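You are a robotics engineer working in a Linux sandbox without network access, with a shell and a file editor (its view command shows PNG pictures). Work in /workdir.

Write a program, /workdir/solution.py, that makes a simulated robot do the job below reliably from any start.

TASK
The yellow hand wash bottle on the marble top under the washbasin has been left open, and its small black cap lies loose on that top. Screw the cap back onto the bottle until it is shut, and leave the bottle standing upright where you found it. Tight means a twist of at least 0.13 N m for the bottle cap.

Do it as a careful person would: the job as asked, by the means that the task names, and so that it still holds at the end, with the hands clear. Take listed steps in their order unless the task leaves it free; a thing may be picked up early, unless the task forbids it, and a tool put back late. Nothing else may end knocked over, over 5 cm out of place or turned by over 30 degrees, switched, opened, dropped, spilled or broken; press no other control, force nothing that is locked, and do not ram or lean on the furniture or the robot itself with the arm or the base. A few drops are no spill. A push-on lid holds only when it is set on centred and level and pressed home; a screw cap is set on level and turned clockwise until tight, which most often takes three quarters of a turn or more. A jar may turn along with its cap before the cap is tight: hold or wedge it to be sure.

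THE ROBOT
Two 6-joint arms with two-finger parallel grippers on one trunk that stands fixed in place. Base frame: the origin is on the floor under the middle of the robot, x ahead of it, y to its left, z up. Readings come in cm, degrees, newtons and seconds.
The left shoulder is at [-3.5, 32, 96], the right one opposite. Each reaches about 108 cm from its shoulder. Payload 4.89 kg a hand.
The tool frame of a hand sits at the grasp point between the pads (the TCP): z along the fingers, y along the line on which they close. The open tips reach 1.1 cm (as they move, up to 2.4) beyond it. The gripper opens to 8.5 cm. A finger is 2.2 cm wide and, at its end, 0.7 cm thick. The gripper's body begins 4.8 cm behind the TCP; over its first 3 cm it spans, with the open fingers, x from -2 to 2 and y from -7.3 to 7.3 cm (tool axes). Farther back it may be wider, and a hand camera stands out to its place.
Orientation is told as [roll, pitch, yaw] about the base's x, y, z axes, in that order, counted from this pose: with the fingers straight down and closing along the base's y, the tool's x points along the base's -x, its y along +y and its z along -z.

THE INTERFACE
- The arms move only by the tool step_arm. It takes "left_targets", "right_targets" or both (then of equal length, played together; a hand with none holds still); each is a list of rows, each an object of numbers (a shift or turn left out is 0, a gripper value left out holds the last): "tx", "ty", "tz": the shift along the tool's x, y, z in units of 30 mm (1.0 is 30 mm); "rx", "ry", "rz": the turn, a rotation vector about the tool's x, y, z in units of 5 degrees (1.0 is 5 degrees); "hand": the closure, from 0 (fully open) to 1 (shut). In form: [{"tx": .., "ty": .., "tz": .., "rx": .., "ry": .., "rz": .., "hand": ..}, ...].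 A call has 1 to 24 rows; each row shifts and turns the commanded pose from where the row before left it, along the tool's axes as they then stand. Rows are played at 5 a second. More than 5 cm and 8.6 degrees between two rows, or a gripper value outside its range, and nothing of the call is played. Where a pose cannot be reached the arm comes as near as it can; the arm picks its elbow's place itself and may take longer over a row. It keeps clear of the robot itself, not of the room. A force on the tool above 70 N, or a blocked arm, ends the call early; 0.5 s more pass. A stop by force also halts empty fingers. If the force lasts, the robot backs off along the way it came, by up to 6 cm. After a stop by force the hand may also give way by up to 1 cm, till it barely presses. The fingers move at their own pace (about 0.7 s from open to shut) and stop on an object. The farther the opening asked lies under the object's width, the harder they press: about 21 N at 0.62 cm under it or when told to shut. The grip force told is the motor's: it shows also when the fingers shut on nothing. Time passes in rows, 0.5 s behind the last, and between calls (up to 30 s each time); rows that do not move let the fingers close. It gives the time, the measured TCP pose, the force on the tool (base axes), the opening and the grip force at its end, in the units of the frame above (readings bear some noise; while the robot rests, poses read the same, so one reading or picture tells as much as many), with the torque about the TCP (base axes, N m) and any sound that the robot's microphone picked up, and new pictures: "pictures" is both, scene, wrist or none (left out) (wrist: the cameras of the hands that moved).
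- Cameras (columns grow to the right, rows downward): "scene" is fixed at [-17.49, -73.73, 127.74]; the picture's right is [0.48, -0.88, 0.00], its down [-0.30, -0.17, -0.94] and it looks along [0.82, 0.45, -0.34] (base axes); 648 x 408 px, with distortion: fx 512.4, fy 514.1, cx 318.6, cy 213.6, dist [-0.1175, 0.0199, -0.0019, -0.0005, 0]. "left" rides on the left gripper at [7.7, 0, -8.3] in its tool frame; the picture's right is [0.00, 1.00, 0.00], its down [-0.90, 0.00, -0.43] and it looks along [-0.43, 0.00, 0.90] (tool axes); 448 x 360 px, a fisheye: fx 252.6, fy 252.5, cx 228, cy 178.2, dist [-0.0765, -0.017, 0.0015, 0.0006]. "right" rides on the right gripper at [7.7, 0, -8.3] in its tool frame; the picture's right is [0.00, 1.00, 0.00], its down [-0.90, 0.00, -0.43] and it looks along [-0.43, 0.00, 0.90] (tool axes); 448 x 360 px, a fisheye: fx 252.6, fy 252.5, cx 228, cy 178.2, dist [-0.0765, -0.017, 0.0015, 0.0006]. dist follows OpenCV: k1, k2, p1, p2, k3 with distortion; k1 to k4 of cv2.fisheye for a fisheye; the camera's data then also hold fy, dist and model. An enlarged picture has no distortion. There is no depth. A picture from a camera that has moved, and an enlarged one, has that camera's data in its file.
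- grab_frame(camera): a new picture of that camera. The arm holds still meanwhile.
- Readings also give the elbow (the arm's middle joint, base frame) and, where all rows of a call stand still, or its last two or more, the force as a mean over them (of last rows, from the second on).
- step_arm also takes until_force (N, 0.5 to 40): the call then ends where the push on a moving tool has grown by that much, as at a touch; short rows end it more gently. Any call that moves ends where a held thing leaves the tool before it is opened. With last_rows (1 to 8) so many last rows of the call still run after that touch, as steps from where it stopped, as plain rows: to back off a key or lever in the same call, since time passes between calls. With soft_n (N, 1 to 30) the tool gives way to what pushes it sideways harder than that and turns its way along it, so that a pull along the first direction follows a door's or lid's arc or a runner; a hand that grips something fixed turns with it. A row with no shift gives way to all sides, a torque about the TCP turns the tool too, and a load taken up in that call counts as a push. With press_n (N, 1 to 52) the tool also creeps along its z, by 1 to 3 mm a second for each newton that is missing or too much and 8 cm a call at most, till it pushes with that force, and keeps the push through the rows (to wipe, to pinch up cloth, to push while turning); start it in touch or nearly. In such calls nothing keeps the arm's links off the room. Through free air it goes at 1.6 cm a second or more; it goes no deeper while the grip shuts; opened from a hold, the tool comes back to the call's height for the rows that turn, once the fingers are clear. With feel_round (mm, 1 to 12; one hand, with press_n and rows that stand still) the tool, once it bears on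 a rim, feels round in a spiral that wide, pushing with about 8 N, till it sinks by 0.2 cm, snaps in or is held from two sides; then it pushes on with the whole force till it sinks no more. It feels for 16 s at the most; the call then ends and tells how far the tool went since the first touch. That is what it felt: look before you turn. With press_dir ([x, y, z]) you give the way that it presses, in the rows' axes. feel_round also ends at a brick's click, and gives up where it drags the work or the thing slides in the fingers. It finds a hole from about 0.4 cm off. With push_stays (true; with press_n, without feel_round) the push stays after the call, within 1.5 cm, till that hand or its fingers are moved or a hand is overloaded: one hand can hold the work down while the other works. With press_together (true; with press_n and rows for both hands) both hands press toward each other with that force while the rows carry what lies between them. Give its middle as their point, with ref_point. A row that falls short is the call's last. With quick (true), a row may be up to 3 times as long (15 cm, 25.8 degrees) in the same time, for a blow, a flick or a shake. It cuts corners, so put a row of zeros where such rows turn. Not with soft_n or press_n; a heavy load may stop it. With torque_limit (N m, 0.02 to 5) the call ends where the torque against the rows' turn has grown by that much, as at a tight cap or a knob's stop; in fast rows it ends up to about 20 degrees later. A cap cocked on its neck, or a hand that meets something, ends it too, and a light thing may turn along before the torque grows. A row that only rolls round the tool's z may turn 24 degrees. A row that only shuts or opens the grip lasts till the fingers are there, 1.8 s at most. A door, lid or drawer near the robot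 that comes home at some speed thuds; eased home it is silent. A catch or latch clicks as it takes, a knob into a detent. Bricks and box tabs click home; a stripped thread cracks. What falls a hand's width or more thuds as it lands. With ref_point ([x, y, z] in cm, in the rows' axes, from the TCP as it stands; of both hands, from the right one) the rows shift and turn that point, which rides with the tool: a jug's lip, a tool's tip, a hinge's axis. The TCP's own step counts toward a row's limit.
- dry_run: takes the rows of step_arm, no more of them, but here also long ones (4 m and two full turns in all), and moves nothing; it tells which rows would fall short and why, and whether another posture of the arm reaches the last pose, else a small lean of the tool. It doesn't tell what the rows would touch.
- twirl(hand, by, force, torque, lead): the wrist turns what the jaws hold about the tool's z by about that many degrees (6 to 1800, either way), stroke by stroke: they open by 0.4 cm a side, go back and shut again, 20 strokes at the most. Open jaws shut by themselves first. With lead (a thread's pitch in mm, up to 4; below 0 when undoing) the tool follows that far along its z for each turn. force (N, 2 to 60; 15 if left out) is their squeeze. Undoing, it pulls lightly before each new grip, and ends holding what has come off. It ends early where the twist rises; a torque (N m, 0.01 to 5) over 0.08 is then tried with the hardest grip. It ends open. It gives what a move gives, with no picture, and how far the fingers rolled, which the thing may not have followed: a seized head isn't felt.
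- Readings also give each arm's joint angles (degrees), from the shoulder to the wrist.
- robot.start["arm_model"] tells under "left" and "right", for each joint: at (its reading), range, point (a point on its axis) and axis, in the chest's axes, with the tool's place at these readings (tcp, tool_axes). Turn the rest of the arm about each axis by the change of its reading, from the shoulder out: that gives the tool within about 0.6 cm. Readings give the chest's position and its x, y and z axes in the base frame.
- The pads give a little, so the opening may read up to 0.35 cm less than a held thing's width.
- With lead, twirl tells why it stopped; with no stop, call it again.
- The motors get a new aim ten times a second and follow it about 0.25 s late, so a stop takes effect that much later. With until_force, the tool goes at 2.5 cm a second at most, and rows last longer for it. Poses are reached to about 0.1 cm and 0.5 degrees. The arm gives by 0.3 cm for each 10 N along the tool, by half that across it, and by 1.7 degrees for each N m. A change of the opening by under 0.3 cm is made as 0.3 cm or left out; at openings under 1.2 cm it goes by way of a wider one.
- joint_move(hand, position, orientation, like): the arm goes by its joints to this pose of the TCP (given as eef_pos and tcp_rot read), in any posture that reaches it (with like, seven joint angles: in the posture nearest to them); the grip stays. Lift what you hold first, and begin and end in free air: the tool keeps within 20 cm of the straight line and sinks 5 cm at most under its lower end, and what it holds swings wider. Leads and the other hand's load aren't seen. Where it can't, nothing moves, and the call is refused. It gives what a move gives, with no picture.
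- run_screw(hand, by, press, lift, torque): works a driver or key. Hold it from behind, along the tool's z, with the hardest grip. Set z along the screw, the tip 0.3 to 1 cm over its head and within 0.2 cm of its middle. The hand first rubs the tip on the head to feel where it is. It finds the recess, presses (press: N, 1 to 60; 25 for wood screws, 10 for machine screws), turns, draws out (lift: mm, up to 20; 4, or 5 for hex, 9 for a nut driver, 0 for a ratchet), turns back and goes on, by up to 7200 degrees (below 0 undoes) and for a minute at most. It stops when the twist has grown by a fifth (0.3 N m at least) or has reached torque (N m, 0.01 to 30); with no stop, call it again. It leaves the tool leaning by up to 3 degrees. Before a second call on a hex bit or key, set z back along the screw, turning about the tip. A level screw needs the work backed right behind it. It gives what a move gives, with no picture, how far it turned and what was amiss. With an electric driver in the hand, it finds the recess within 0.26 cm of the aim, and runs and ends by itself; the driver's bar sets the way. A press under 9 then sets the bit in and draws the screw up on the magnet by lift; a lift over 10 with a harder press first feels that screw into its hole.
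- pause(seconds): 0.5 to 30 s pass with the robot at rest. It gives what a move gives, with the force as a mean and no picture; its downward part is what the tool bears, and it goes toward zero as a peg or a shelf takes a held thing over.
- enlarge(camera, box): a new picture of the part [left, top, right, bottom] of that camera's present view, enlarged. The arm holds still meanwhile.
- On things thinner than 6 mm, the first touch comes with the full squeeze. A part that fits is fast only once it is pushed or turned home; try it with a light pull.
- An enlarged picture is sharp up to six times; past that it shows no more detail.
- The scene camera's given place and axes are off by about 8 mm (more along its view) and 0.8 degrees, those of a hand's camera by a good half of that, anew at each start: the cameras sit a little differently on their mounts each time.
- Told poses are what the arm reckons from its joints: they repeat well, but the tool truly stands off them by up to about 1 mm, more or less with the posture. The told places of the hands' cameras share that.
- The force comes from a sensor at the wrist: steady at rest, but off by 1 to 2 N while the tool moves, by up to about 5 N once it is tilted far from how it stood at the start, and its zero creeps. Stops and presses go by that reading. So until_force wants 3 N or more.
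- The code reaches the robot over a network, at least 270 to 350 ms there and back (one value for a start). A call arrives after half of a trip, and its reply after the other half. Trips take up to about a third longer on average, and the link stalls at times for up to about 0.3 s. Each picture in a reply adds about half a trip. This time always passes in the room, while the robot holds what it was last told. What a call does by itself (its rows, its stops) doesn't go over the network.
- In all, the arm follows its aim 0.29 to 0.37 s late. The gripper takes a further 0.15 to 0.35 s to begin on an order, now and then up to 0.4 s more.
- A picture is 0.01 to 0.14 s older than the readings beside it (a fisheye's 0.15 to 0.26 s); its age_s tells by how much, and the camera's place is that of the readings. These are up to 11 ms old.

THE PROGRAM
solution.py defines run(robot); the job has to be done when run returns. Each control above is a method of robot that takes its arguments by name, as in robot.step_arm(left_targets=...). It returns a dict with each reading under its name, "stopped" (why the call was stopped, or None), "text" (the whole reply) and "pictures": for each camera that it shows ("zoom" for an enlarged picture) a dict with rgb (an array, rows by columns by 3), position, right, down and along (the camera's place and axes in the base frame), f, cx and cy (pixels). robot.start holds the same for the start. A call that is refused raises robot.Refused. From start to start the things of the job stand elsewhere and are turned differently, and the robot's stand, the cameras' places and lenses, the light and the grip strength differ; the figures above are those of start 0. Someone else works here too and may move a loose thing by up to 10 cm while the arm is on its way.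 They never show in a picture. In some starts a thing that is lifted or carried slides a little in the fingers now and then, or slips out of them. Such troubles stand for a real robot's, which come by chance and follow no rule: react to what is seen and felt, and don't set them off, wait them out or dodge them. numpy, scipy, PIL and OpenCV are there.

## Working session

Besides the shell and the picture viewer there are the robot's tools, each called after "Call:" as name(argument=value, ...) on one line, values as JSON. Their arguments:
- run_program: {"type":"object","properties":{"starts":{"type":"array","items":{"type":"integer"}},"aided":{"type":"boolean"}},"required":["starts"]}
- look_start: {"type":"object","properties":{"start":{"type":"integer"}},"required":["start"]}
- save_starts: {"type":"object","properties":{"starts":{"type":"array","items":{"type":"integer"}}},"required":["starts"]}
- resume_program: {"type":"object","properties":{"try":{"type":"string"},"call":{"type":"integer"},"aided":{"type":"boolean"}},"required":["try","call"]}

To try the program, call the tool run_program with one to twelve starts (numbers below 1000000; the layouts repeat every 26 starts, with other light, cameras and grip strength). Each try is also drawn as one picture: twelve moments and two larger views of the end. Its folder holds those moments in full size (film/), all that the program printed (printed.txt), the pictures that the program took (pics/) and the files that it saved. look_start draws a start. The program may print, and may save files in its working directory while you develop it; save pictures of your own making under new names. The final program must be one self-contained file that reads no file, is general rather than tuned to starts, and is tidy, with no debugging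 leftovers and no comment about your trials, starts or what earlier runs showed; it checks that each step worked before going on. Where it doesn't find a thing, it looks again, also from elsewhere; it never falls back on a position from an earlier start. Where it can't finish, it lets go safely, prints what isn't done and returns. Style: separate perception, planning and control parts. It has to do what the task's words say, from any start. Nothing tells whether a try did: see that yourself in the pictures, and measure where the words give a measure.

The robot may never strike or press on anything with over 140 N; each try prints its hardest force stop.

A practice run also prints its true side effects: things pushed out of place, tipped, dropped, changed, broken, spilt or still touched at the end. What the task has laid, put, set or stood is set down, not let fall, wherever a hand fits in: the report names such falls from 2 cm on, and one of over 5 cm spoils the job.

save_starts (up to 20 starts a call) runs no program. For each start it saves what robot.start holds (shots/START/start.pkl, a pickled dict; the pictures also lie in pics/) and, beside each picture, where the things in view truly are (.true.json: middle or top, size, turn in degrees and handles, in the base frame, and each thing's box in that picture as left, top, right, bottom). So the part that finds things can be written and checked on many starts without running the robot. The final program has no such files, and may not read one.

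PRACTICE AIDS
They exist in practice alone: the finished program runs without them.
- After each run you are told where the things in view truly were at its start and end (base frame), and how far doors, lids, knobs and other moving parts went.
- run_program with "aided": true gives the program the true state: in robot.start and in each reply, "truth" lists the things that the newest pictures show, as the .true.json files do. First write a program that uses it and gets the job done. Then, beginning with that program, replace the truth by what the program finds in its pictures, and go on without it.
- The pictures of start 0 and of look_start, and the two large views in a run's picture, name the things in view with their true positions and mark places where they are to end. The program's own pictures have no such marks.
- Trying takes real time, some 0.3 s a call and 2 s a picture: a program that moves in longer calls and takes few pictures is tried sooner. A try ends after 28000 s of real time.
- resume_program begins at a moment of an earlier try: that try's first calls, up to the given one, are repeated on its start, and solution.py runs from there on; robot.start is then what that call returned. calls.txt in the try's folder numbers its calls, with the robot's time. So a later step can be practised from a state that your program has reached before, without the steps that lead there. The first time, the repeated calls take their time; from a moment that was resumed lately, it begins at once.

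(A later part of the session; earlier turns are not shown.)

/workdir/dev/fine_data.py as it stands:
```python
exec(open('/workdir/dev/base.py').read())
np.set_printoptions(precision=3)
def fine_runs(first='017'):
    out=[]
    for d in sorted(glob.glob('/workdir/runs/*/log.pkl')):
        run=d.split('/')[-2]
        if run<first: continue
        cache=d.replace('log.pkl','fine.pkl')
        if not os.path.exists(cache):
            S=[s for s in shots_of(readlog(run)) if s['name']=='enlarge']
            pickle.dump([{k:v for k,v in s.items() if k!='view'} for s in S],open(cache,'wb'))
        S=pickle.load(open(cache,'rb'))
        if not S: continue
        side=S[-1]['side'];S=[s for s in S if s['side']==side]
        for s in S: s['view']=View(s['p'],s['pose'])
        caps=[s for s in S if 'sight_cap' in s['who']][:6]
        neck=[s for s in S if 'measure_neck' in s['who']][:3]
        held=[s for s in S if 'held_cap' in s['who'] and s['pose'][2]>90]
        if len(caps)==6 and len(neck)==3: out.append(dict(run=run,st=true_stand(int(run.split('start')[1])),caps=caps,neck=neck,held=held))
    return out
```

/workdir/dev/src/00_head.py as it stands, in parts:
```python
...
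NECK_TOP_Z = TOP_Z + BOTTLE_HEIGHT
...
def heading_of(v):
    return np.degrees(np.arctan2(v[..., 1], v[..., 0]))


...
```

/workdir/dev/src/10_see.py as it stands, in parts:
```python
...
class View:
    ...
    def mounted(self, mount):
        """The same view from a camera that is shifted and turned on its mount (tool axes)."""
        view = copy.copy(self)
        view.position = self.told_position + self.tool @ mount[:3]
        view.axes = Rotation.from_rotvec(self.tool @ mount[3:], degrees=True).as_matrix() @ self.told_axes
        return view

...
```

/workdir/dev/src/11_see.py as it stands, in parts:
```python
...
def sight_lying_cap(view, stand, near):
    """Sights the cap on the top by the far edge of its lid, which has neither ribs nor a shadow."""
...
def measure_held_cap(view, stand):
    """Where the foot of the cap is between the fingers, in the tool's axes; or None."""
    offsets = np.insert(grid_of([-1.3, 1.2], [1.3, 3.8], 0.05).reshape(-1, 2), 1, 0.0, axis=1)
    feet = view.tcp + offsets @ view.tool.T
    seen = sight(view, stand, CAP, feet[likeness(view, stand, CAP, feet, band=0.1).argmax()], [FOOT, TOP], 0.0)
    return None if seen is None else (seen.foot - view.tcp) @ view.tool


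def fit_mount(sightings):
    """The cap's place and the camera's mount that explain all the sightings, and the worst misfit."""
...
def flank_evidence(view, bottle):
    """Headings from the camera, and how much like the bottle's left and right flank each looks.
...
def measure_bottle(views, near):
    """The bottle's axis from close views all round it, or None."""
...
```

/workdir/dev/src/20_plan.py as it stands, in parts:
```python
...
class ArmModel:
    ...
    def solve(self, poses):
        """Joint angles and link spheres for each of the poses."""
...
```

View /workdir/dev/a.png

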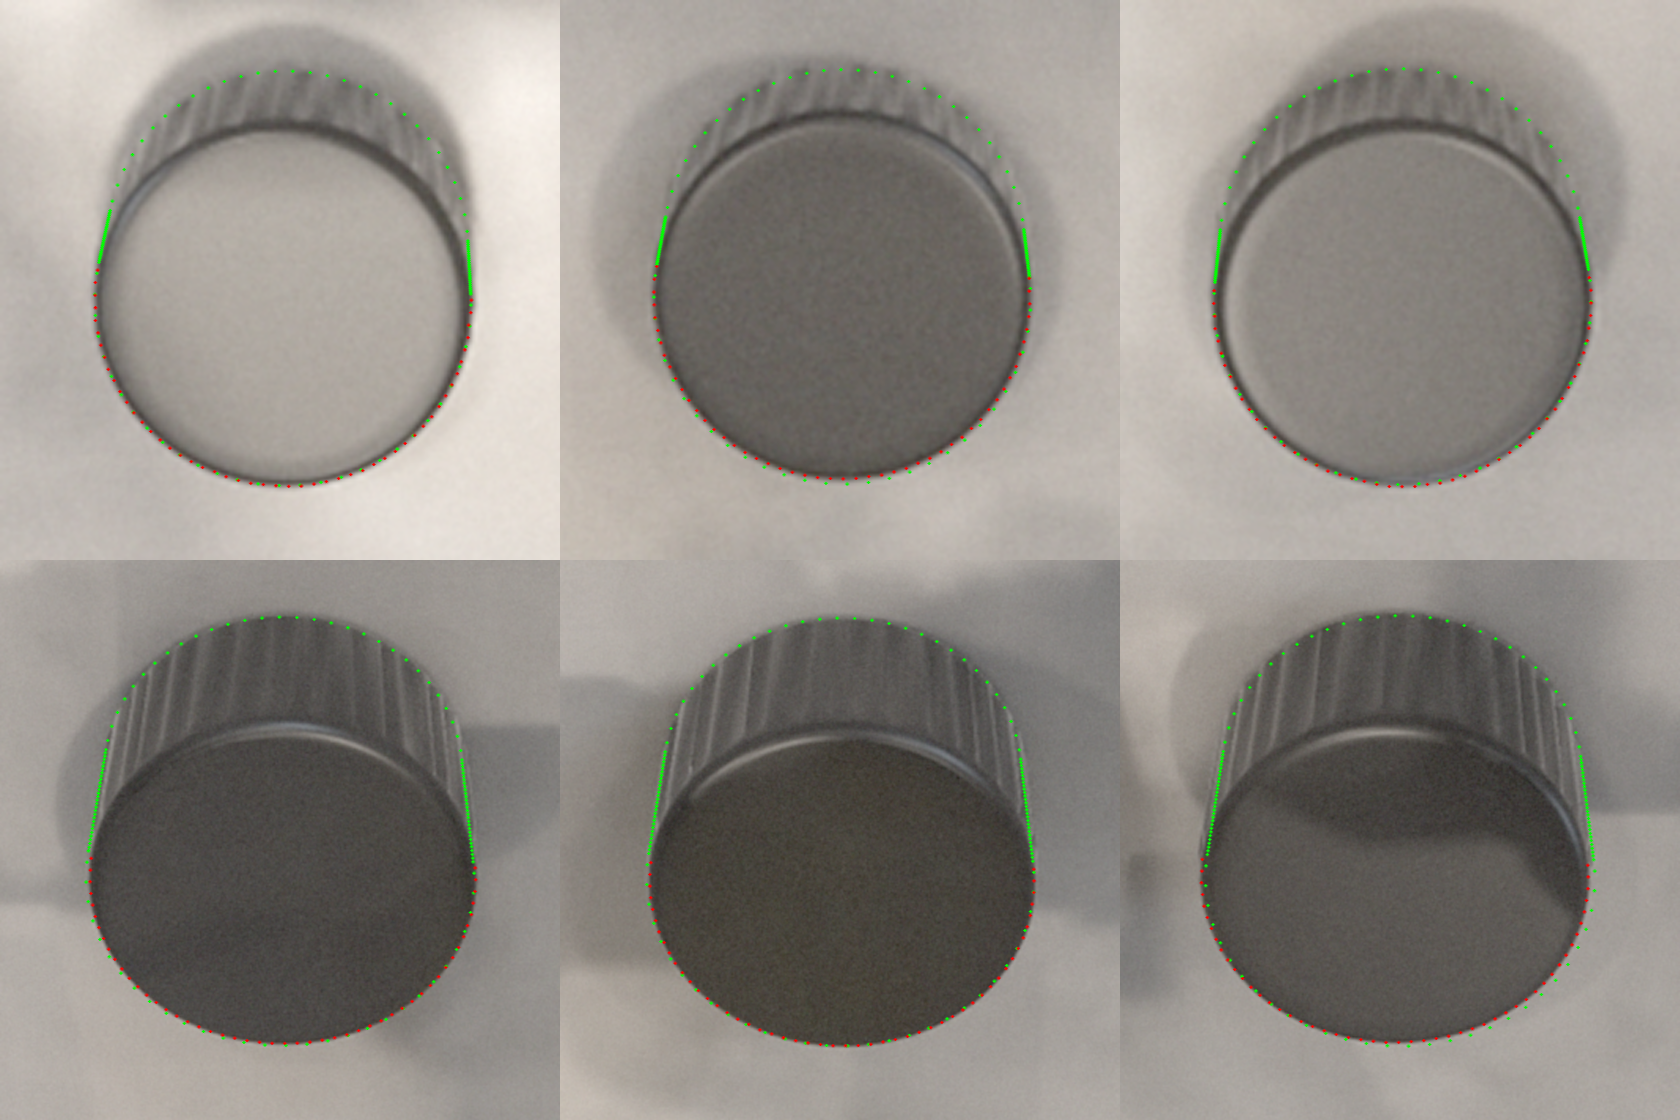

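```bash
cd /workdir; cat > dev/q.py <<'E'
exec(open('/workdir/dev/fine_data.py').read())
def lateral(v,near):
    headings,flanks=flank_evidence(v,near)
    away=near-v.position[:2];d=np.linalg.norm(away);mid=headings[0]+(heading_of(away)-headings[0])%360
    ls=np.arange(-.5,.5,.004)[:,None];rs=np.arange(2.3,2.48,.005)
    sc=sum(np.interp(mid+np.degrees(ls/d)+sd*np.degrees(np.arcsin(rs/d)),headings,f) for sd,f in zip((1,-1),flanks))/2
    i,j=np.unravel_index(sc.argmax(),sc.shape);return ls[i,0],rs[j],sc.max(),np.array([-away[1],away[0]])/d
for R in fine_runs('019'):
    st=R['st'];xy=np.array(R['caps'][0]['truth']['cap']['centre'][:2])
    sg=[sight_lying_cap(s['view'],st,xy) for s in R['caps']]
    tb=np.array(R['neck'][0]['truth']['bottle']['centre'][:2])
    c,m,e=fit_mount(sg);V=[s['view'].mounted(m) for s in R['neck']]
    ax=measure_bottle(V,tb);L=[lateral(v,ax) for v in V]
    sol=np.linalg.solve([[*l[3],1] for l in L],[l[0] for l in L])
    v=R['held'][-1]['view'].mounted(m);o=measure_held_cap(v,st);f=v.tcp+v.tool@o
    print(R['run'],'lat',np.array([l[0] for l in L]),'r',np.array([l[1] for l in L]),'sol',sol,'held',o,'seat',f[:2]-ax,'in tool',((f-[*ax,0])@v.tool)[:2],'z %.2f'%(f[2]-NECK_TOP_Z))
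p=R['caps'][3]['p'];print({k:v for k,v in p.items() if k!='rgb'})
for s in R['caps']+R['neck']:
    v=s['view'];print(((v.position-v.tcp)@v.tool).round(3),(v.axes[:,2]@v.tool).round(4),v.focal,v.centre)
E
python dev/q.py
```

```text
019_start2 lat [-0.064 -0.016  0.016] r [2.48  2.385 2.385] sol [-0.016 -0.04  -0.027] held [-0.208  0.063  2.562] seat [-0.071 -0.006] in tool [-0.225  0.032] z -0.81
019_start4 lat [ 0.008  0.004 -0.004] r [2.38  2.38  2.385] sol [-0.009  0.003 -0.001] held [-0.225  0.004  2.71 ] seat [ 0.049 -0.011] in tool [0.373 0.007] z -0.80
019_start6 lat [-0.012  0.008 -0.032] r [2.365 2.38  2.42 ] sol [-0.009  0.041 -0.032] held [-0.    -0.069  2.478] seat [ 0.038 -0.045] in tool [-0.109 -0.026] z -0.80
019_start7 lat [ 0.004 -0.008  0.004] r [2.385 2.38  2.375] sol [ 0.013 -0.01   0.008] held [-0.164 -0.015  2.644] seat [ 0.004 -0.047] in tool [ 0.04  -0.137] z -0.87
020_start2 lat [ 0.    -0.008  0.004] r [2.38  2.38  2.375] sol [ 0.014 -0.008  0.008] held [-0.062  0.014  2.591] seat [-0.003 -0.001] in tool [0.003 0.161] z -0.87
020_start3 lat [ 0.    -0.008  0.   ] r [2.39  2.385 2.375] sol [-0.005 -0.004 -0.005] held [0.004 0.074 2.704] seat [-0.02   0.025] in tool [ 0.015 -0.133] z -0.81
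020_start5 lat [ 0.008  0.    -0.004] r [2.4   2.39  2.385] sol [ 0.01  -0.002  0.005] held [-0.003  0.089  2.519] seat [-0.045  0.002] in tool [-0.122  0.021] z -0.77
020_start6 lat [-0.044  0.004 -0.036] r [2.36  2.385 2.42 ] sol [-0.032  0.049 -0.055] held [0.017 0.063 2.671] seat [ 0.098 -0.097] in tool [-0.461  0.165] z -0.92
{'position': array([ 37.06, -38.56,  89.42]), 'right': array([ 0.969,  0.247, -0.003]), 'down': array([ 0.224, -0.874,  0.431]), 'along': array([ 0.104, -0.418, -0.902]), 'f': 1425.2, 'cx': 260.0, 'cy': 35.2, 'age_s': 0.23}
[ 7.747  0.008 -8.26 ] [-0.431 -0.003  0.902] [1400.1 1400.1] [229.7 488.1]
[ 7.676  0.06  -8.22 ] [-0.429 -0.     0.903] [1400.1 1400.1] [229.7 488.1]
[ 7.649 -0.086 -8.24 ] [-0.431  0.     0.902] [1400.1 1400.1] [229.7 488.1]
[ 7.701  0.043 -8.234] [-0.429 -0.001  0.903] [1425.2 1425.2] [260.   35.2]
[ 7.655  0.046 -8.253] [-0.428  0.001  0.904] [1425.2 1425.2] [254.   35.6]
[ 7.633  0.002 -8.21 ] [-0.43   0.001  0.903] [1425.2 1425.2] [260.   35.2]
[ 7.642  0.082 -8.237] [-0.429 -0.001  0.903] [961.1 961.1] [240.6 262.1]
[ 7.612 -0.007 -8.247] [-0.43   0.002  0.903] [941.7 941.7] [244.2 261.5]
[ 7.688 -0.08  -8.26 ] [-0.431 -0.     0.902] [959.9 959.9] [244.7 266.3]
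```

```bash
cd /workdir; ls; ls dev dev/src runs; wc -l dev/src/*; cat dev/build.sh
```

```text
dev
pics
runs
shots
solution.py
start0
dev:
a.png
b.png
ba.py
base.py
build.sh
c.png
cal4.pkl
calls.py
cam.py
d.png
dbg.py
e1.py
e2.py
e3.py
e4.py
e5.py
e6.py
e7.py
e8.py
e9.py
fine_data.py
fitroom.py
gl_data.py
lib0.py
logger.py
mont.py
pics.py
prof.py
q.py
roomdef.py
sheet.py
sheet2.py
src
tcap.py
tfine.py
tglance.py
tplan.py
tstand.py
unwrap.py
v1.py
wire.py
wire2.py

dev/src:
00_head.py
10_see.py
11_see.py
20_plan.py
21_plan.py
30_control.py
40_job.py

runs:
002_start2
003_start4
004_start4
005_start0
005_start1
005_start13
005_start2
005_start3
005_start5
005_start6
005_start7
006_start4
007_start4
008_start4
009_start4
010_start4
011_start1
012_start1
015_start1
016_start1
017_start0
017_start1
018_start1
019_start2
019_start3
019_start4
019_start5
019_start6
019_start7
020_start2
020_start3
020_start5
020_start6
  170 dev/src/00_head.py
  216 dev/src/10_see.py
  207 dev/src/11_see.py
  163 dev/src/20_plan.py
  225 dev/src/21_plan.py
  136 dev/src/30_control.py
  415 dev/src/40_job.py
 1532 total
#!/bin/sh
cd /workdir
if [ "$1" = final ]; then cat dev/src/[0-9]*.py > solution.py; else cat dev/src/[0-9]*.py dev/logger.py > solution.py; fi
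python -c "import ast;ast.parse(open('solution.py').read())"; wc -l solution.py
```

```bash
cd /workdir; cat dev/src/00_head.py dev/src/10_see.py
```

```text
"""Screw the loose black cap back onto the yellow hand wash bottle.

One hand (the capper) picks the cap up and screws it on from above, the other (the holder)
grips the bottle's body against the twist. Where the bottle stands too close to the wall or
too far away for that, it is carried along the marble top and put back afterwards.

Units are cm, degrees, N and N m. A pose is [x, y, z, lean_x, lean_y, yaw] in the base frame:
the fingers point down, are turned by yaw and are then tilted by the rotation vector lean.
"""
import copy
from dataclasses import dataclass

import cv2
import numpy as np
from scipy import ndimage
from scipy.optimize import least_squares
from scipy.signal import fftconvolve
from scipy.spatial.transform import Rotation

# ======================================================================================
# Sizes of things
# ======================================================================================

CAP_RADIUS = 1.205
CAP_HEIGHT = 1.43
CAP_DROP = 0.83           # how far the cap sinks over the neck before its thread bears
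THREAD_PITCH = 0.3
BOTTLE_RADIUS = 2.4
LIQUID_RADIUS = 2.3       # inside the clear wall
BOTTLE_HEIGHT = 16.8
BODY_HEIGHT = 12.7        # of the straight part below the shoulder
NECK_RADIUS = 1.0

# The washstand, in its own frame: origin under the middle of the basin, x towards the wall.
TOP_Z = 76.6
TOP_LOW = np.array([-21.0, -23.9])
TOP_HIGH = np.array([19.3, 22.8])
BASIN_RADIUS = 17.6
RIM_Z = 91.0
DRAIN_Z = 79.2
FIXTURES = {
    "cabinet": ([-22, -24, 0], [20, 23, TOP_Z - 1.2]),
    "wall": ([19.3, -200, 0], [40, 200, 250]),
    "ledge": ([17, -200, 122], [40, 200, 128]),
    "mirror": ([9.5, -26, 127.5], [40, 26, 200]),
    "spout": ([1.5, -3, 104], [40, 1, 114]),
    "tap lever": ([12, -4, 104], [40, 11, 115]),
    "towel rail": ([9, -73, 50], [40, -38, 82]),
    "side cabinet": ([-50, -140, 0], [40, -70, 103]),
    "plant": ([-8, 32, 0], [40, 90, 135]),
}

# The robot.
ROBOT_BEAM = ([-12, -53, 60], [15, 53, 81])
FULL_OPENING = 8.5
FINGERS_DOWN = np.diag([-1.0, 1.0, -1.0])
UP = np.array([0.0, 0.0, 1.0])
NECK_TOP_Z = TOP_Z + BOTTLE_HEIGHT


class Setback(Exception):
    """A step did not work out; the job may go on after a fresh look."""


class Impasse(Setback):
    """A step did not work out, and trying it again would not help."""


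# ======================================================================================
# Geometry
# ======================================================================================

def unit(v):
    return v / np.linalg.norm(v, axis=-1, keepdims=True)


def heading_vector(degrees):
    angle = np.radians(degrees)
    return np.stack([np.cos(angle), np.sin(angle)], axis=-1)


def heading_of(v):
    return np.degrees(np.arctan2(v[..., 1], v[..., 0]))


def wrap(degrees):
    return (degrees + 180.0) % 360.0 - 180.0


def at_height(xy, z):
    xy = np.asarray(xy, float)
    return np.concatenate([xy[..., :2], np.broadcast_to(z, xy.shape[:-1])[..., None]], axis=-1)


def make_pose(point, yaw, lean=0.0, towards=None, ahead=0.0):
    """The pose that has `point` on the tool's axis, `ahead` of the TCP, leaning `towards` a heading."""
    dx, dy = heading_vector(yaw if towards is None else towards)
    return advanced(np.array([*point, lean * dy, -lean * dx, yaw], float), -ahead)


def tool_axes(poses):
    poses = np.asarray(poses, float)
    lean = Rotation.from_rotvec(at_height(poses[..., 3:5], 0.0), degrees=True)
    yaw = Rotation.from_rotvec(poses[..., 5:6] * [0.0, 0.0, 1.0], degrees=True)
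    return (lean * yaw).as_matrix() @ FINGERS_DOWN


def pose_from_axes(point, axes, near_yaw):
    swing = np.cross([0.0, 0.0, -1.0], axes[:, 2])
    sine = np.linalg.norm(swing)
    lean = swing * np.degrees(np.arctan2(sine, -axes[2, 2])) / max(sine, 1e-9)
    level = Rotation.from_rotvec(-lean, degrees=True).as_matrix() @ axes
    return np.array([*point, *lean[:2], near_yaw + wrap(heading_of(-level[:, 0]) - near_yaw)])


def shifted(pose, shift=(0.0, 0.0, 0.0), turn=0.0):
    return pose + np.array([*shift, 0.0, 0.0, turn])


def raised(pose, by):
    return shifted(pose, (0.0, 0.0, by))


def advanced(pose, by):
    return shifted(pose, tool_axes(pose)[:, 2] * by)


def subdivide(waypoints, step, turn):
    """Poses along the waypoints, at most `step` and `turn` apart, the first and last included."""
    poses = [np.asarray(waypoints[0], float)]
    for goal in waypoints[1:]:
        change = goal - poses[-1]
        angle = np.linalg.norm(change[3:5]) + abs(change[5])
        count = int(np.ceil(max(np.linalg.norm(change[:3]) / step, angle / turn, 1e-9)))
        poses.extend(np.linspace(poses[-1], goal, count + 1)[1:])
    return np.array(poses)


def tip_reach(opening):
    """How far the finger tips stand out beyond the TCP."""
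    return 2.42 - 1.3 * (opening / FULL_OPENING) ** 2.7


@dataclass
class Washstand:
    """Where the washstand is in the base frame."""
    centre: np.ndarray
    yaw: float

    def _turn(self):
        c, s = heading_vector(self.yaw)
        return np.array([[c, s], [-s, c]])

    def to_base(self, points):
        points = np.array(points, float)
        points[..., :2] = points[..., :2] @ self._turn() + self.centre
        return points

    def to_own(self, points):
        points = np.array(points, float)
        points[..., :2] = (points[..., :2] - self.centre) @ self._turn().T
        return points

    def has_room(self, xy, from_edge, from_basin):
        """Whether points lie on the free part of the marble top."""
        own = self.to_own(xy)[..., :2]
        inside = np.all((own > TOP_LOW + from_edge) & (own < TOP_HIGH - from_edge), axis=-1)
        return inside & (np.linalg.norm(own, axis=-1) > BASIN_RADIUS + from_basin)


# ======================================================================================
# Perception
# ======================================================================================

class View:
    """A picture, the camera that took it and, for a hand's camera, the tool's pose at the time."""

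    def __init__(self, picture, pose=np.zeros(6)):
        self.tcp, self.tool = pose[:3], tool_axes(pose)
        self.told_position = np.array(picture["position"], float)
        self.told_axes = np.column_stack([picture[name] for name in ("right", "down", "along")])
        self.position, self.axes = self.told_position, self.told_axes
        self.focal = np.array([picture["f"], picture.get("fy", picture["f"])])
        self.centre = np.array([picture["cx"], picture["cy"]])
        self.fisheye = picture.get("model") == "fisheye"
        self.distortion = picture.get("dist")
        self.colour = np.log(cv2.GaussianBlur(picture["rgb"].astype(np.float32), (0, 0), 0.8) + 8.0)
        self.masked = np.zeros(self.colour.shape[:2], np.uint8)

    def mounted(self, mount):
        """The same view from a camera that is shifted and turned on its mount (tool axes)."""
        view = copy.copy(self)
        view.position = self.told_position + self.tool @ mount[:3]
        view.axes = Rotation.from_rotvec(self.tool @ mount[3:], degrees=True).as_matrix() @ self.told_axes
        return view

    def carried_to(self, pose):
        """The camera as it will stand with the tool at another pose, to foresee what it will take in."""
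        view = copy.copy(self)
        motion = tool_axes(pose) @ self.tool.T
        view.position, view.axes = pose[:3] + motion @ (self.position - self.tcp), motion @ self.axes
        view.masked = np.zeros_like(self.masked)
        return view

    def project(self, points):
        """Pixels of points in the base frame; NaN outside the lens's field."""
        local = (points - self.position) @ self.axes
        side = np.maximum(np.linalg.norm(local[..., :2], axis=-1, keepdims=True), 1e-9)
        angle = np.arctan2(side, local[..., 2:])
        angle[angle > (1.35 if self.fisheye else 1.0)] = np.nan
        if self.fisheye:
            plane = local[..., :2] / side * angle * np.polyval([*self.distortion[::-1], 1.0], angle ** 2)
        else:
            plane = local[..., :2] / side * np.tan(angle)
            if self.distortion is not None:
                k1, k2, p1, p2, k3 = self.distortion
                square = np.sum(plane ** 2, axis=-1, keepdims=True)
                plane = plane * (np.polyval([k3, k2, k1, 1.0], square) + 2 * (plane @ [p2, p1])[..., None]) \
                    + square * [p2, p1]
        return plane * self.focal + self.centre

    def mask_spheres(self, spheres):
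        """Rules out the pixels that the robot's own parts may cover."""
        distances = np.linalg.norm(spheres[:, :3] - self.position, axis=1)
        for pixel, radius, distance in zip(self.project(spheres[:, :3]), spheres[:, 3] + 0.5, distances):
            if np.isfinite(pixel).all() and distance > 1.5 * radius:
                size = self.focal[0] * np.arcsin(radius / distance)
                cv2.circle(self.masked, tuple(map(int, pixel)), int(1.1 * size), 1, -1)

    def colours_at(self, pixels):
        """Logarithms of red, green and blue at the pixels; NaN where the picture does not tell."""
        where = np.nan_to_num(pixels[..., ::-1], nan=-9.0).reshape(-1, 2).T
        values = np.stack([ndimage.map_coordinates(self.colour[..., band], where, order=1, cval=np.nan)
                           for band in range(3)], axis=-1)
        values[ndimage.map_coordinates(self.masked, where, order=0) > 0] = np.nan
        return values.reshape(*pixels.shape[:-1], 3)

    def colours_of(self, points, stand=None):
        """The colours seen towards points in the base frame; NaN also where the basin hides them."""
        values = self.colours_at(self.project(points))
        if stand is not None:
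            values[behind_basin(stand, self.position, points)] = np.nan
        return values


def behind_post(eye, points, xy, radius, top):
    """Whether an upright cylinder that ends at the height `top` stands between the eye and the points."""
    sight = eye - points
    below_top = np.clip((top - points[..., 2]) / np.maximum(sight[..., 2], 1e-6), 0.0, 1.0)
    offset, flat = xy - points[..., :2], sight[..., :2]
    nearest = np.clip(np.sum(offset * flat, axis=-1) / np.maximum(np.sum(flat ** 2, axis=-1), 1e-9), 0.0, below_top)
    return (np.linalg.norm(offset - nearest[..., None] * flat, axis=-1) < radius) & (below_top > 0)


def behind_basin(stand, eye, points):
    return behind_post(eye, points, stand.centre, BASIN_RADIUS + 0.2, RIM_Z)


def brightness(colours):
    return colours.mean(axis=-1)


def darkness(colours):
    return -brightness(colours)


def blueness(colours):
    return colours[..., 2]


def goldness(colours):
    return colours[..., 1] - colours[..., 2]


def known_mean(values, axis=-1, least=0.0):
    """The mean of the values that are known, or NaN where less than a share of them is."""
    known = np.isfinite(values)
    mean = np.where(known, values, 0.0).sum(axis=axis) / np.maximum(known.sum(axis=axis), 1)
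    return np.where(known.mean(axis=axis) > least, mean, np.nan)


def ring(radius, count):
    return radius * heading_vector(np.arange(count) * 360.0 / count)


def grid_of(low, high, step):
    return np.moveaxis(np.mgrid[low[0]:high[0]:step, low[1]:high[1]:step], 0, -1)


def find_edges(view, points, outward, reach, feature, least):
    """Looks across a predicted outline for where the feature falls most steeply on the way out.

    Returns the edge's pixels, its normals in the picture and which of the points have an edge.
    """
    pixels = view.project(points)
    tangent = unit(view.project(points + 0.01 * outward[1]) - pixels)
    normals = tangent[:, ::-1] * [1.0, -1.0]
    normals *= np.sign(np.sum(normals * (view.project(points + 0.01 * outward[0]) - pixels), axis=1))[:, None]
    steps = np.arange(-reach - 1.0, reach + 1.01, 0.5)
    profiles = feature(view.colours_at(pixels[:, None] + steps[:, None] * normals[:, None]))
    fall = np.nan_to_num(profiles[:, :-2] - profiles[:, 2:])
    peak = fall[:, 1:-1].argmax(axis=1) + 1
    before, at, after = (fall[np.arange(len(peak)), peak + shift] for shift in (-1, 0, 1))
    offsets = steps[peak + 1] + 0.25 * (after - before) / np.maximum(2 * at - before - after, 1e-9)
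    found = (at > least) & (at >= np.maximum(before, after)) & np.isfinite(profiles).all(axis=1)
    return pixels + offsets[:, None] * normals, normals, found


# ---------------------------------------- washstand

def washstand_outline(stand):
    """Points on the basin's rim and on the top's three free edges, with outward and along directions."""
    around = ring(1.0, 90)
    points, outward = [at_height(around * BASIN_RADIUS, RIM_Z)], [around]
    (front, right), (back, left) = TOP_LOW, TOP_HIGH
    for start, end, normal in (([front, right], [front, left], [-1, 0]), ([front, right], [back, right], [0, -1]),
                               ([front, left], [back, left], [0, 1])):
        points.append(at_height(np.linspace(start, end, 32)[1:-1], TOP_Z))
        outward.append(np.tile(normal, (30, 1)))
    points = np.vstack(points)
    outward = at_height(stand.to_base(np.vstack(outward)) - stand.centre, 0.0)
    return stand.to_base(points), np.array([outward, np.cross([0.0, 0.0, 1.0], outward)])


def basin_evidence(view, grid, step):
    """For each place of the grid, how much the view shows a round rim and a gold drain there."""
    along_x, along_y = np.gradient(brightness(view.colours_of(at_height(grid, RIM_Z))), step)
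    slope = np.nan_to_num(along_x + 1j * along_y)
    kernel = grid_of([-BASIN_RADIUS - 2] * 2, [BASIN_RADIUS + 2] * 2, step)
    kernel = (kernel - kernel.mean(axis=(0, 1))) @ [1, 1j] + 1e-9
    on_rim = np.exp(-0.5 * ((np.abs(kernel) - BASIN_RADIUS) / 0.6) ** 2)
    rim = fftconvolve(slope ** 2 / (np.abs(slope) ** 2 + 0.02 ** 2),
                      on_rim / on_rim.sum() * (np.abs(kernel) / kernel) ** 2, mode="same").real
    gold = goldness(view.colours_of(at_height(grid, DRAIN_Z)))
    spot = ndimage.gaussian_filter(np.nan_to_num(gold), 1.0 / step)
    surround = ring(5.0 / step, 12).round().astype(int)
    surround = np.max([np.roll(spot, shift, axis=(0, 1)) for shift in surround], axis=0)
    return rim + np.clip(spot - surround, 0.0, 0.3)


def top_evidence(views, stand):
    """How much brighter the top is than what lies beyond its edges, if it stands like this."""
    points, (outward, _) = washstand_outline(stand)
    on_top = points[:, 2] == TOP_Z
    inside, outside = points[on_top] - outward[on_top], points[on_top] + outward[on_top]
    contrasts = [blueness(view.colours_of(inside, stand) - view.colours_of(outside, stand)) for view in views]
    return np.nansum(np.clip(contrasts, -0.3, 0.3))


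def fit_washstand(views, stand, reaches):
    """Fits the washstand to the edges in the views; also tells how many points bear it out."""
    def misfits(guess, edges):
        points = washstand_outline(Washstand(guess[:2], guess[2]))[0]
        return np.concatenate([np.sum((view.project(points[found]) - pixels[found]) * normals[found], axis=1)
                               for view, (pixels, normals, found) in zip(views, edges)])

    support = 0
    for reach in reaches:
        points, directions = washstand_outline(stand)
        edges = [find_edges(view, points, directions, reach, blueness, 0.02) for view in views]
        for view, (_, _, found) in zip(views, edges):
            found &= ~behind_basin(stand, view.position, points)
        if sum(found.sum() for _, _, found in edges) < 20:
            return stand, 0
        fit = least_squares(lambda guess: np.nan_to_num(misfits(guess, edges)), [*stand.centre, stand.yaw],
                            loss="cauchy", f_scale=reach / 3)
        stand, support = Washstand(fit.x[:2], fit.x[2]), np.count_nonzero(np.abs(fit.fun) < reach / 2)
    return stand, support


def find_washstand(views):
    """The washstand before the robot, or None."""
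    step = 0.5
    grid = grid_of([0.0, -120.0], [140.0, 120.0], step)
    evidence = sum(basin_evidence(view, grid, step) for view in views)
    peaks = np.argwhere(evidence == ndimage.maximum_filter(evidence, 25))
    candidates = []
    for peak in sorted(map(tuple, peaks), key=lambda peak: -evidence[peak])[:3]:
        stands = [Washstand(grid[peak], yaw) for yaw in heading_of(grid[peak]) + np.arange(-80.0, 80.0, 2.0)]
        stand = max(stands, key=lambda stand: top_evidence(views, stand))
        stand, support = fit_washstand(views, stand, (12.0, 8.0, 6.0))
        candidates.append((evidence[peak] + support / 200 + top_evidence(views, stand) / 40, stand))
    merit, stand = max(candidates, key=lambda candidate: candidate[0])
    return stand if merit > 2.2 else None
```

```bash
cd /workdir; cat dev/src/11_see.py
```

```text
# ---------------------------------------- bottle and cap

FOOT, ONE_SIDE, TOP, OTHER_SIDE = ALL_RUNS = (0, 1, 2, 3)     # the runs of an outline
RUN_POINTS = 50
MOUNT_PLAY = 0.4                      # how far (cm, and degrees) a camera may sit off on its mount


@dataclass(frozen=True)
class Shape:
    """An upright cylinder with a rounded top edge, and how it stands out from what is behind it."""
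    name: str
    radius: float
    height: float
    rounding: float
    feature: callable                 # of the colour; greater on the thing than round it
    contrast: float                   # by this much at least
    rough_match: float                # the likeness from which it counts as found: from afar,
    sharp_match: float                # and from close by
    spire: tuple = (0.0, 0.0)         # radius and height of a slimmer part that stands on it

    def outline(self, eye, feet, count):
        """Points on the silhouette, with outward and along directions, for each place of its foot."""
        feet = np.asarray(feet, float)[..., None, :]
        towards = eye - feet
        graze = np.degrees(np.arccos(np.minimum(self.radius / np.linalg.norm(towards[..., :2], axis=-1), 0.9)))
        share, one = (np.arange(count) + 0.5) / count, np.ones(count)
        angles = np.concatenate([graze * (2 * share - 1), graze * one,
                                 graze + (360 - 2 * graze) * share, -graze * one], axis=-1)
        heights = (self.height - self.rounding) * np.concatenate([0 * one, share, one, 1 - share])
        rounding = self.rounding * np.concatenate([0 * one, one, one, one])[:, None]
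        climb = np.concatenate([0 * one, one, 0 * one, -one])[:, None]
        radial = at_height(heading_vector(heading_of(towards) + angles), 0.0)
        along = np.where(climb == 0, np.cross(UP, radial), climb * UP)
        core = feet + (self.radius - rounding) * radial + heights[:, None] * UP
        outward = unit(np.cross(along, core - eye))
        outward *= np.sign(np.sum(outward * (core - feet - UP * self.height / 2), axis=-1, keepdims=True))
        return core + rounding * outward, np.array([outward, along])

    def hidden(self, stand, eye, feet, points):
        """Which points of its outline lie behind the basin or behind its own spire."""
        feet, (radius, height) = np.asarray(feet)[..., None, :], self.spire
        return behind_basin(stand, eye, points) | behind_post(eye, points, feet[..., :2], radius, feet[..., 2] + height)


CAP = Shape("cap", CAP_RADIUS, CAP_HEIGHT, 0.15, darkness, 0.6, 0.8, 0.65)
BOTTLE = Shape("bottle", LIQUID_RADIUS, BODY_HEIGHT + 1.2, 1.5, goldness, 0.18, 0.7, 0.42, (1.4, BOTTLE_HEIGHT + 0.7))


def likeness(view, stand, shape, feet, band=0.3, count=6, in_view=0.75):
    """For each place of its foot, how well the view shows the thing there (1 at best).

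    The colours are compared `band` radii inside and outside its outline. The score is
    lowered where less than the share `in_view` of the outline can be seen.
    """
    points, (outward, _) = shape.outline(view.position, feet, count)
    inside, outside = (view.colours_of(points + side * band * shape.radius * outward) for side in (-1, 1))
    contrast = np.clip(shape.feature(inside - outside) / shape.contrast, -1.0, 1.0)
    known = np.isfinite(contrast) & ~shape.hidden(stand, view.position, feet, points)
    return np.where(known, contrast, 0.0).sum(axis=-1) / np.maximum(known.sum(axis=-1), in_view * known.shape[-1])


def share_in_view(view, stand, shape, place):
    """How much of the outline of a thing on the top is in the picture and not hidden."""
    foot = at_height(place, TOP_Z)
    points = shape.outline(view.position, foot, 12)[0]
    return np.mean(np.isfinite(view.colours_of(points)[:, 0]) & ~shape.hidden(stand, view.position, foot, points))


def find_thing(views, stand, shape):
    """Roughly where on the top the bottle or the cap stands, or None."""
    step = 0.2 * shape.radius
    grid = at_height(stand.to_base(grid_of(TOP_LOW - 1.0, TOP_HIGH + 1.0, step)), TOP_Z)
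    free = stand.has_room(grid, -1.0, shape.radius - 1.5)
    maps = np.zeros((len(views), *free.shape))
    maps[:, free] = [np.maximum(likeness(view, stand, shape, grid[free]), 0.0) for view in views]
    agreement = ndimage.maximum_filter(maps ** 3, (1, int(4.0 / step), int(4.0 / step))).sum(axis=0)
    distances = np.array([np.linalg.norm(view.position - grid, axis=-1) for view in views])
    merit = ndimage.gaussian_filter(maps, (0, 1, 1)) + agreement - distances / 150
    best = np.unravel_index(np.where(maps >= shape.rough_match, merit, -np.inf).argmax(), maps.shape)
    return grid[best[1:]][:2] if maps[best] >= shape.rough_match else None


def best_match(view, stand, shape, near):
    """The highest sharp-edged likeness round a place on the top, and where it is."""
    reach = 1.4 * shape.radius
    places = near + grid_of([-reach] * 2, [reach] * 2, reach / 25).reshape(-1, 2)
    pixel = np.linalg.norm(at_height(near, TOP_Z) - view.position) / view.focal[0]
    scores = likeness(view, stand, shape, at_height(places, TOP_Z), max(0.1, 1.5 * pixel / shape.radius), 12, 0.3)
    return scores.max(), places[scores > scores.max() - 0.01].mean(axis=0)


def locate(view, stand, shape, expected):
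    """Where on the top one view from close by shows the bottle or the cap, or None."""
    guesses = [place for place in (expected, find_thing([view], stand, shape)) if place is not None]
    score, place = max((best_match(view, stand, shape, guess) for guess in guesses),
                       key=lambda match: match[0], default=(0.0, None))
    return place if score >= shape.sharp_match else None


def is_still_there(view, stand, shape, expected):
    """Whether the view bears out, as far as it can, that a thing stands where it is expected."""
    share = share_in_view(view, stand, shape, expected)
    score, place = best_match(view, stand, shape, expected)
    return share < 0.1 or (score >= shape.sharp_match * min(1.0, share / 0.3) and np.linalg.norm(place - expected) < 1.0)


@dataclass
class Sighting:
    """The edges of a thing in one view, and where its foot is by that view alone."""
    view: View
    shape: Shape
    foot: np.ndarray
    pixels: np.ndarray
    normals: np.ndarray
    found: np.ndarray

    def misfits(self, foot, mount=None):
        """How far (cm) the edges are from the outline of the thing with its foot there."""
        view = self.view if mount is None else self.view.mounted(mount)
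        points = self.shape.outline(view.position, foot, RUN_POINTS)[0][self.found]
        across = np.sum((view.project(points) - self.pixels[self.found]) * self.normals[self.found], axis=1)
        return np.nan_to_num(across, nan=1e3) * np.linalg.norm(points - view.position, axis=1) / view.focal[0]


def sight(view, stand, shape, foot, runs, firmness):
    """Fits these runs of a thing's outline to a view, starting at `foot`; None if they do not fit.

    `firmness` is how strongly the foot is held at its height.
    """
    height = foot[2]
    pixel = np.linalg.norm(foot - view.position) / view.focal[0]
    for share in (0.3, 0.15, 0.07):
        reach = max(share * shape.radius, 2.5 * pixel)
        points, directions = shape.outline(view.position, foot, RUN_POINTS)
        pixels, normals, found = find_edges(view, points, directions, reach / pixel, shape.feature, shape.contrast / 40)
        wanted = np.isin(np.arange(len(points)) // RUN_POINTS, runs) & ~shape.hidden(stand, view.position, foot, points)
        enough = max(0.3 * wanted.sum(), 15)
        found &= wanted
        if found.sum() < enough:
            return None
        seen = Sighting(view, shape, foot, pixels, normals, found)
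        foot = least_squares(lambda at: np.append(seen.misfits(at), firmness * (at[2] - height)), foot,
                             loss="cauchy", f_scale=reach / 5, x_scale=0.1).x
    seen.foot = foot
    seen.found[seen.found] = np.abs(seen.misfits(foot)) < max(0.03 * shape.radius, pixel)
    return seen if seen.found.sum() >= enough else None


def sight_lying_cap(view, stand, near):
    """Sights the cap on the top by the far edge of its lid, which has neither ribs nor a shadow."""
    feet = at_height(near + grid_of([-2.4, -2.4], [2.4, 2.4], 0.12).reshape(-1, 2), TOP_Z)
    scores = likeness(view, stand, CAP, feet)
    if scores.max() < 0.57:
        return None
    return sight(view, stand, CAP, feet[scores > scores.max() - 0.035].mean(axis=0), [TOP], 1.0)


def measure_held_cap(view, stand):
    """Where the foot of the cap is between the fingers, in the tool's axes; or None."""
    offsets = np.insert(grid_of([-1.3, 1.2], [1.3, 3.8], 0.05).reshape(-1, 2), 1, 0.0, axis=1)
    feet = view.tcp + offsets @ view.tool.T
    seen = sight(view, stand, CAP, feet[likeness(view, stand, CAP, feet, band=0.1).argmax()], [FOOT, TOP], 0.0)
    return None if seen is None else (seen.foot - view.tcp) @ view.tool


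def fit_mount(sightings):
    """The cap's place and the camera's mount that explain all the sightings, and the worst misfit."""
    def misfits(guess):
        edges = np.concatenate([seen.misfits(guess[:3], guess[3:]) for seen in sightings])
        return np.concatenate([edges / 0.03, guess[3:] / MOUNT_PLAY, [(guess[2] - TOP_Z) / 0.1]])

    fit = least_squares(misfits, [*sightings[-1].foot[:2], TOP_Z, *np.zeros(6)], loss="soft_l1", x_scale=0.1).x
    return fit[:2], fit[3:], max(np.abs(seen.misfits(fit[:3], fit[3:])).mean() for seen in sightings)


def flank_evidence(view, bottle):
    """Headings from the camera, and how much like the bottle's left and right flank each looks.

    A flank is a band of upright edges, as wide as the clear wall, that ends at the silhouette.
    """
    away = bottle - view.position[:2]
    distance, step = np.sqrt(away @ away - BOTTLE_RADIUS ** 2), 0.005
    headings = heading_of(away) + np.degrees(np.arange(-3.6, 3.6, step) / distance)
    places = at_height(view.position[:2] + distance * heading_vector(headings), TOP_Z)
    colours = view.colours_of(places + np.arange(8.0, 11.7, 0.05)[:, None, None] * UP)
    slopes = np.gradient(ndimage.convolve1d(colours, np.ones(15) / 15, axis=0), step, axis=1)
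    strength = np.nan_to_num(known_mean(np.linalg.norm(slopes, axis=2), axis=0))
    across = np.arange(-24, 25) * step
    band = np.exp(-0.5 * ((across + 0.03) / 0.035) ** 2) - 0.5 * np.exp(-0.5 * ((across - 0.065) / 0.02) ** 2)
    return headings, [ndimage.correlate1d(strength / (strength + 2.0), band[::side] / band.sum()) for side in (1, -1)]


def measure_bottle(views, near):
    """The bottle's axis from close views all round it, or None."""
    places = near + grid_of([-0.7, -0.7], [0.7, 0.7], 0.008).reshape(-1, 1, 2)
    radii = BOTTLE_RADIUS + np.arange(-0.13, 0.09, 0.01)
    scores = []
    for view in views:
        headings, flanks = flank_evidence(view, near)
        away = places - view.position[:2]
        middle = headings[0] + (heading_of(away) - headings[0]) % 360.0
        half = np.degrees(np.arcsin(radii / np.linalg.norm(away, axis=-1)))
        scores += [np.interp(middle + side * half, headings, flank) for side, flank in zip((1, -1), flanks)]
    score = np.mean(scores, axis=0).max(axis=1)
    return places[score.argmax(), 0] if score.max() > 0.6 else None
```

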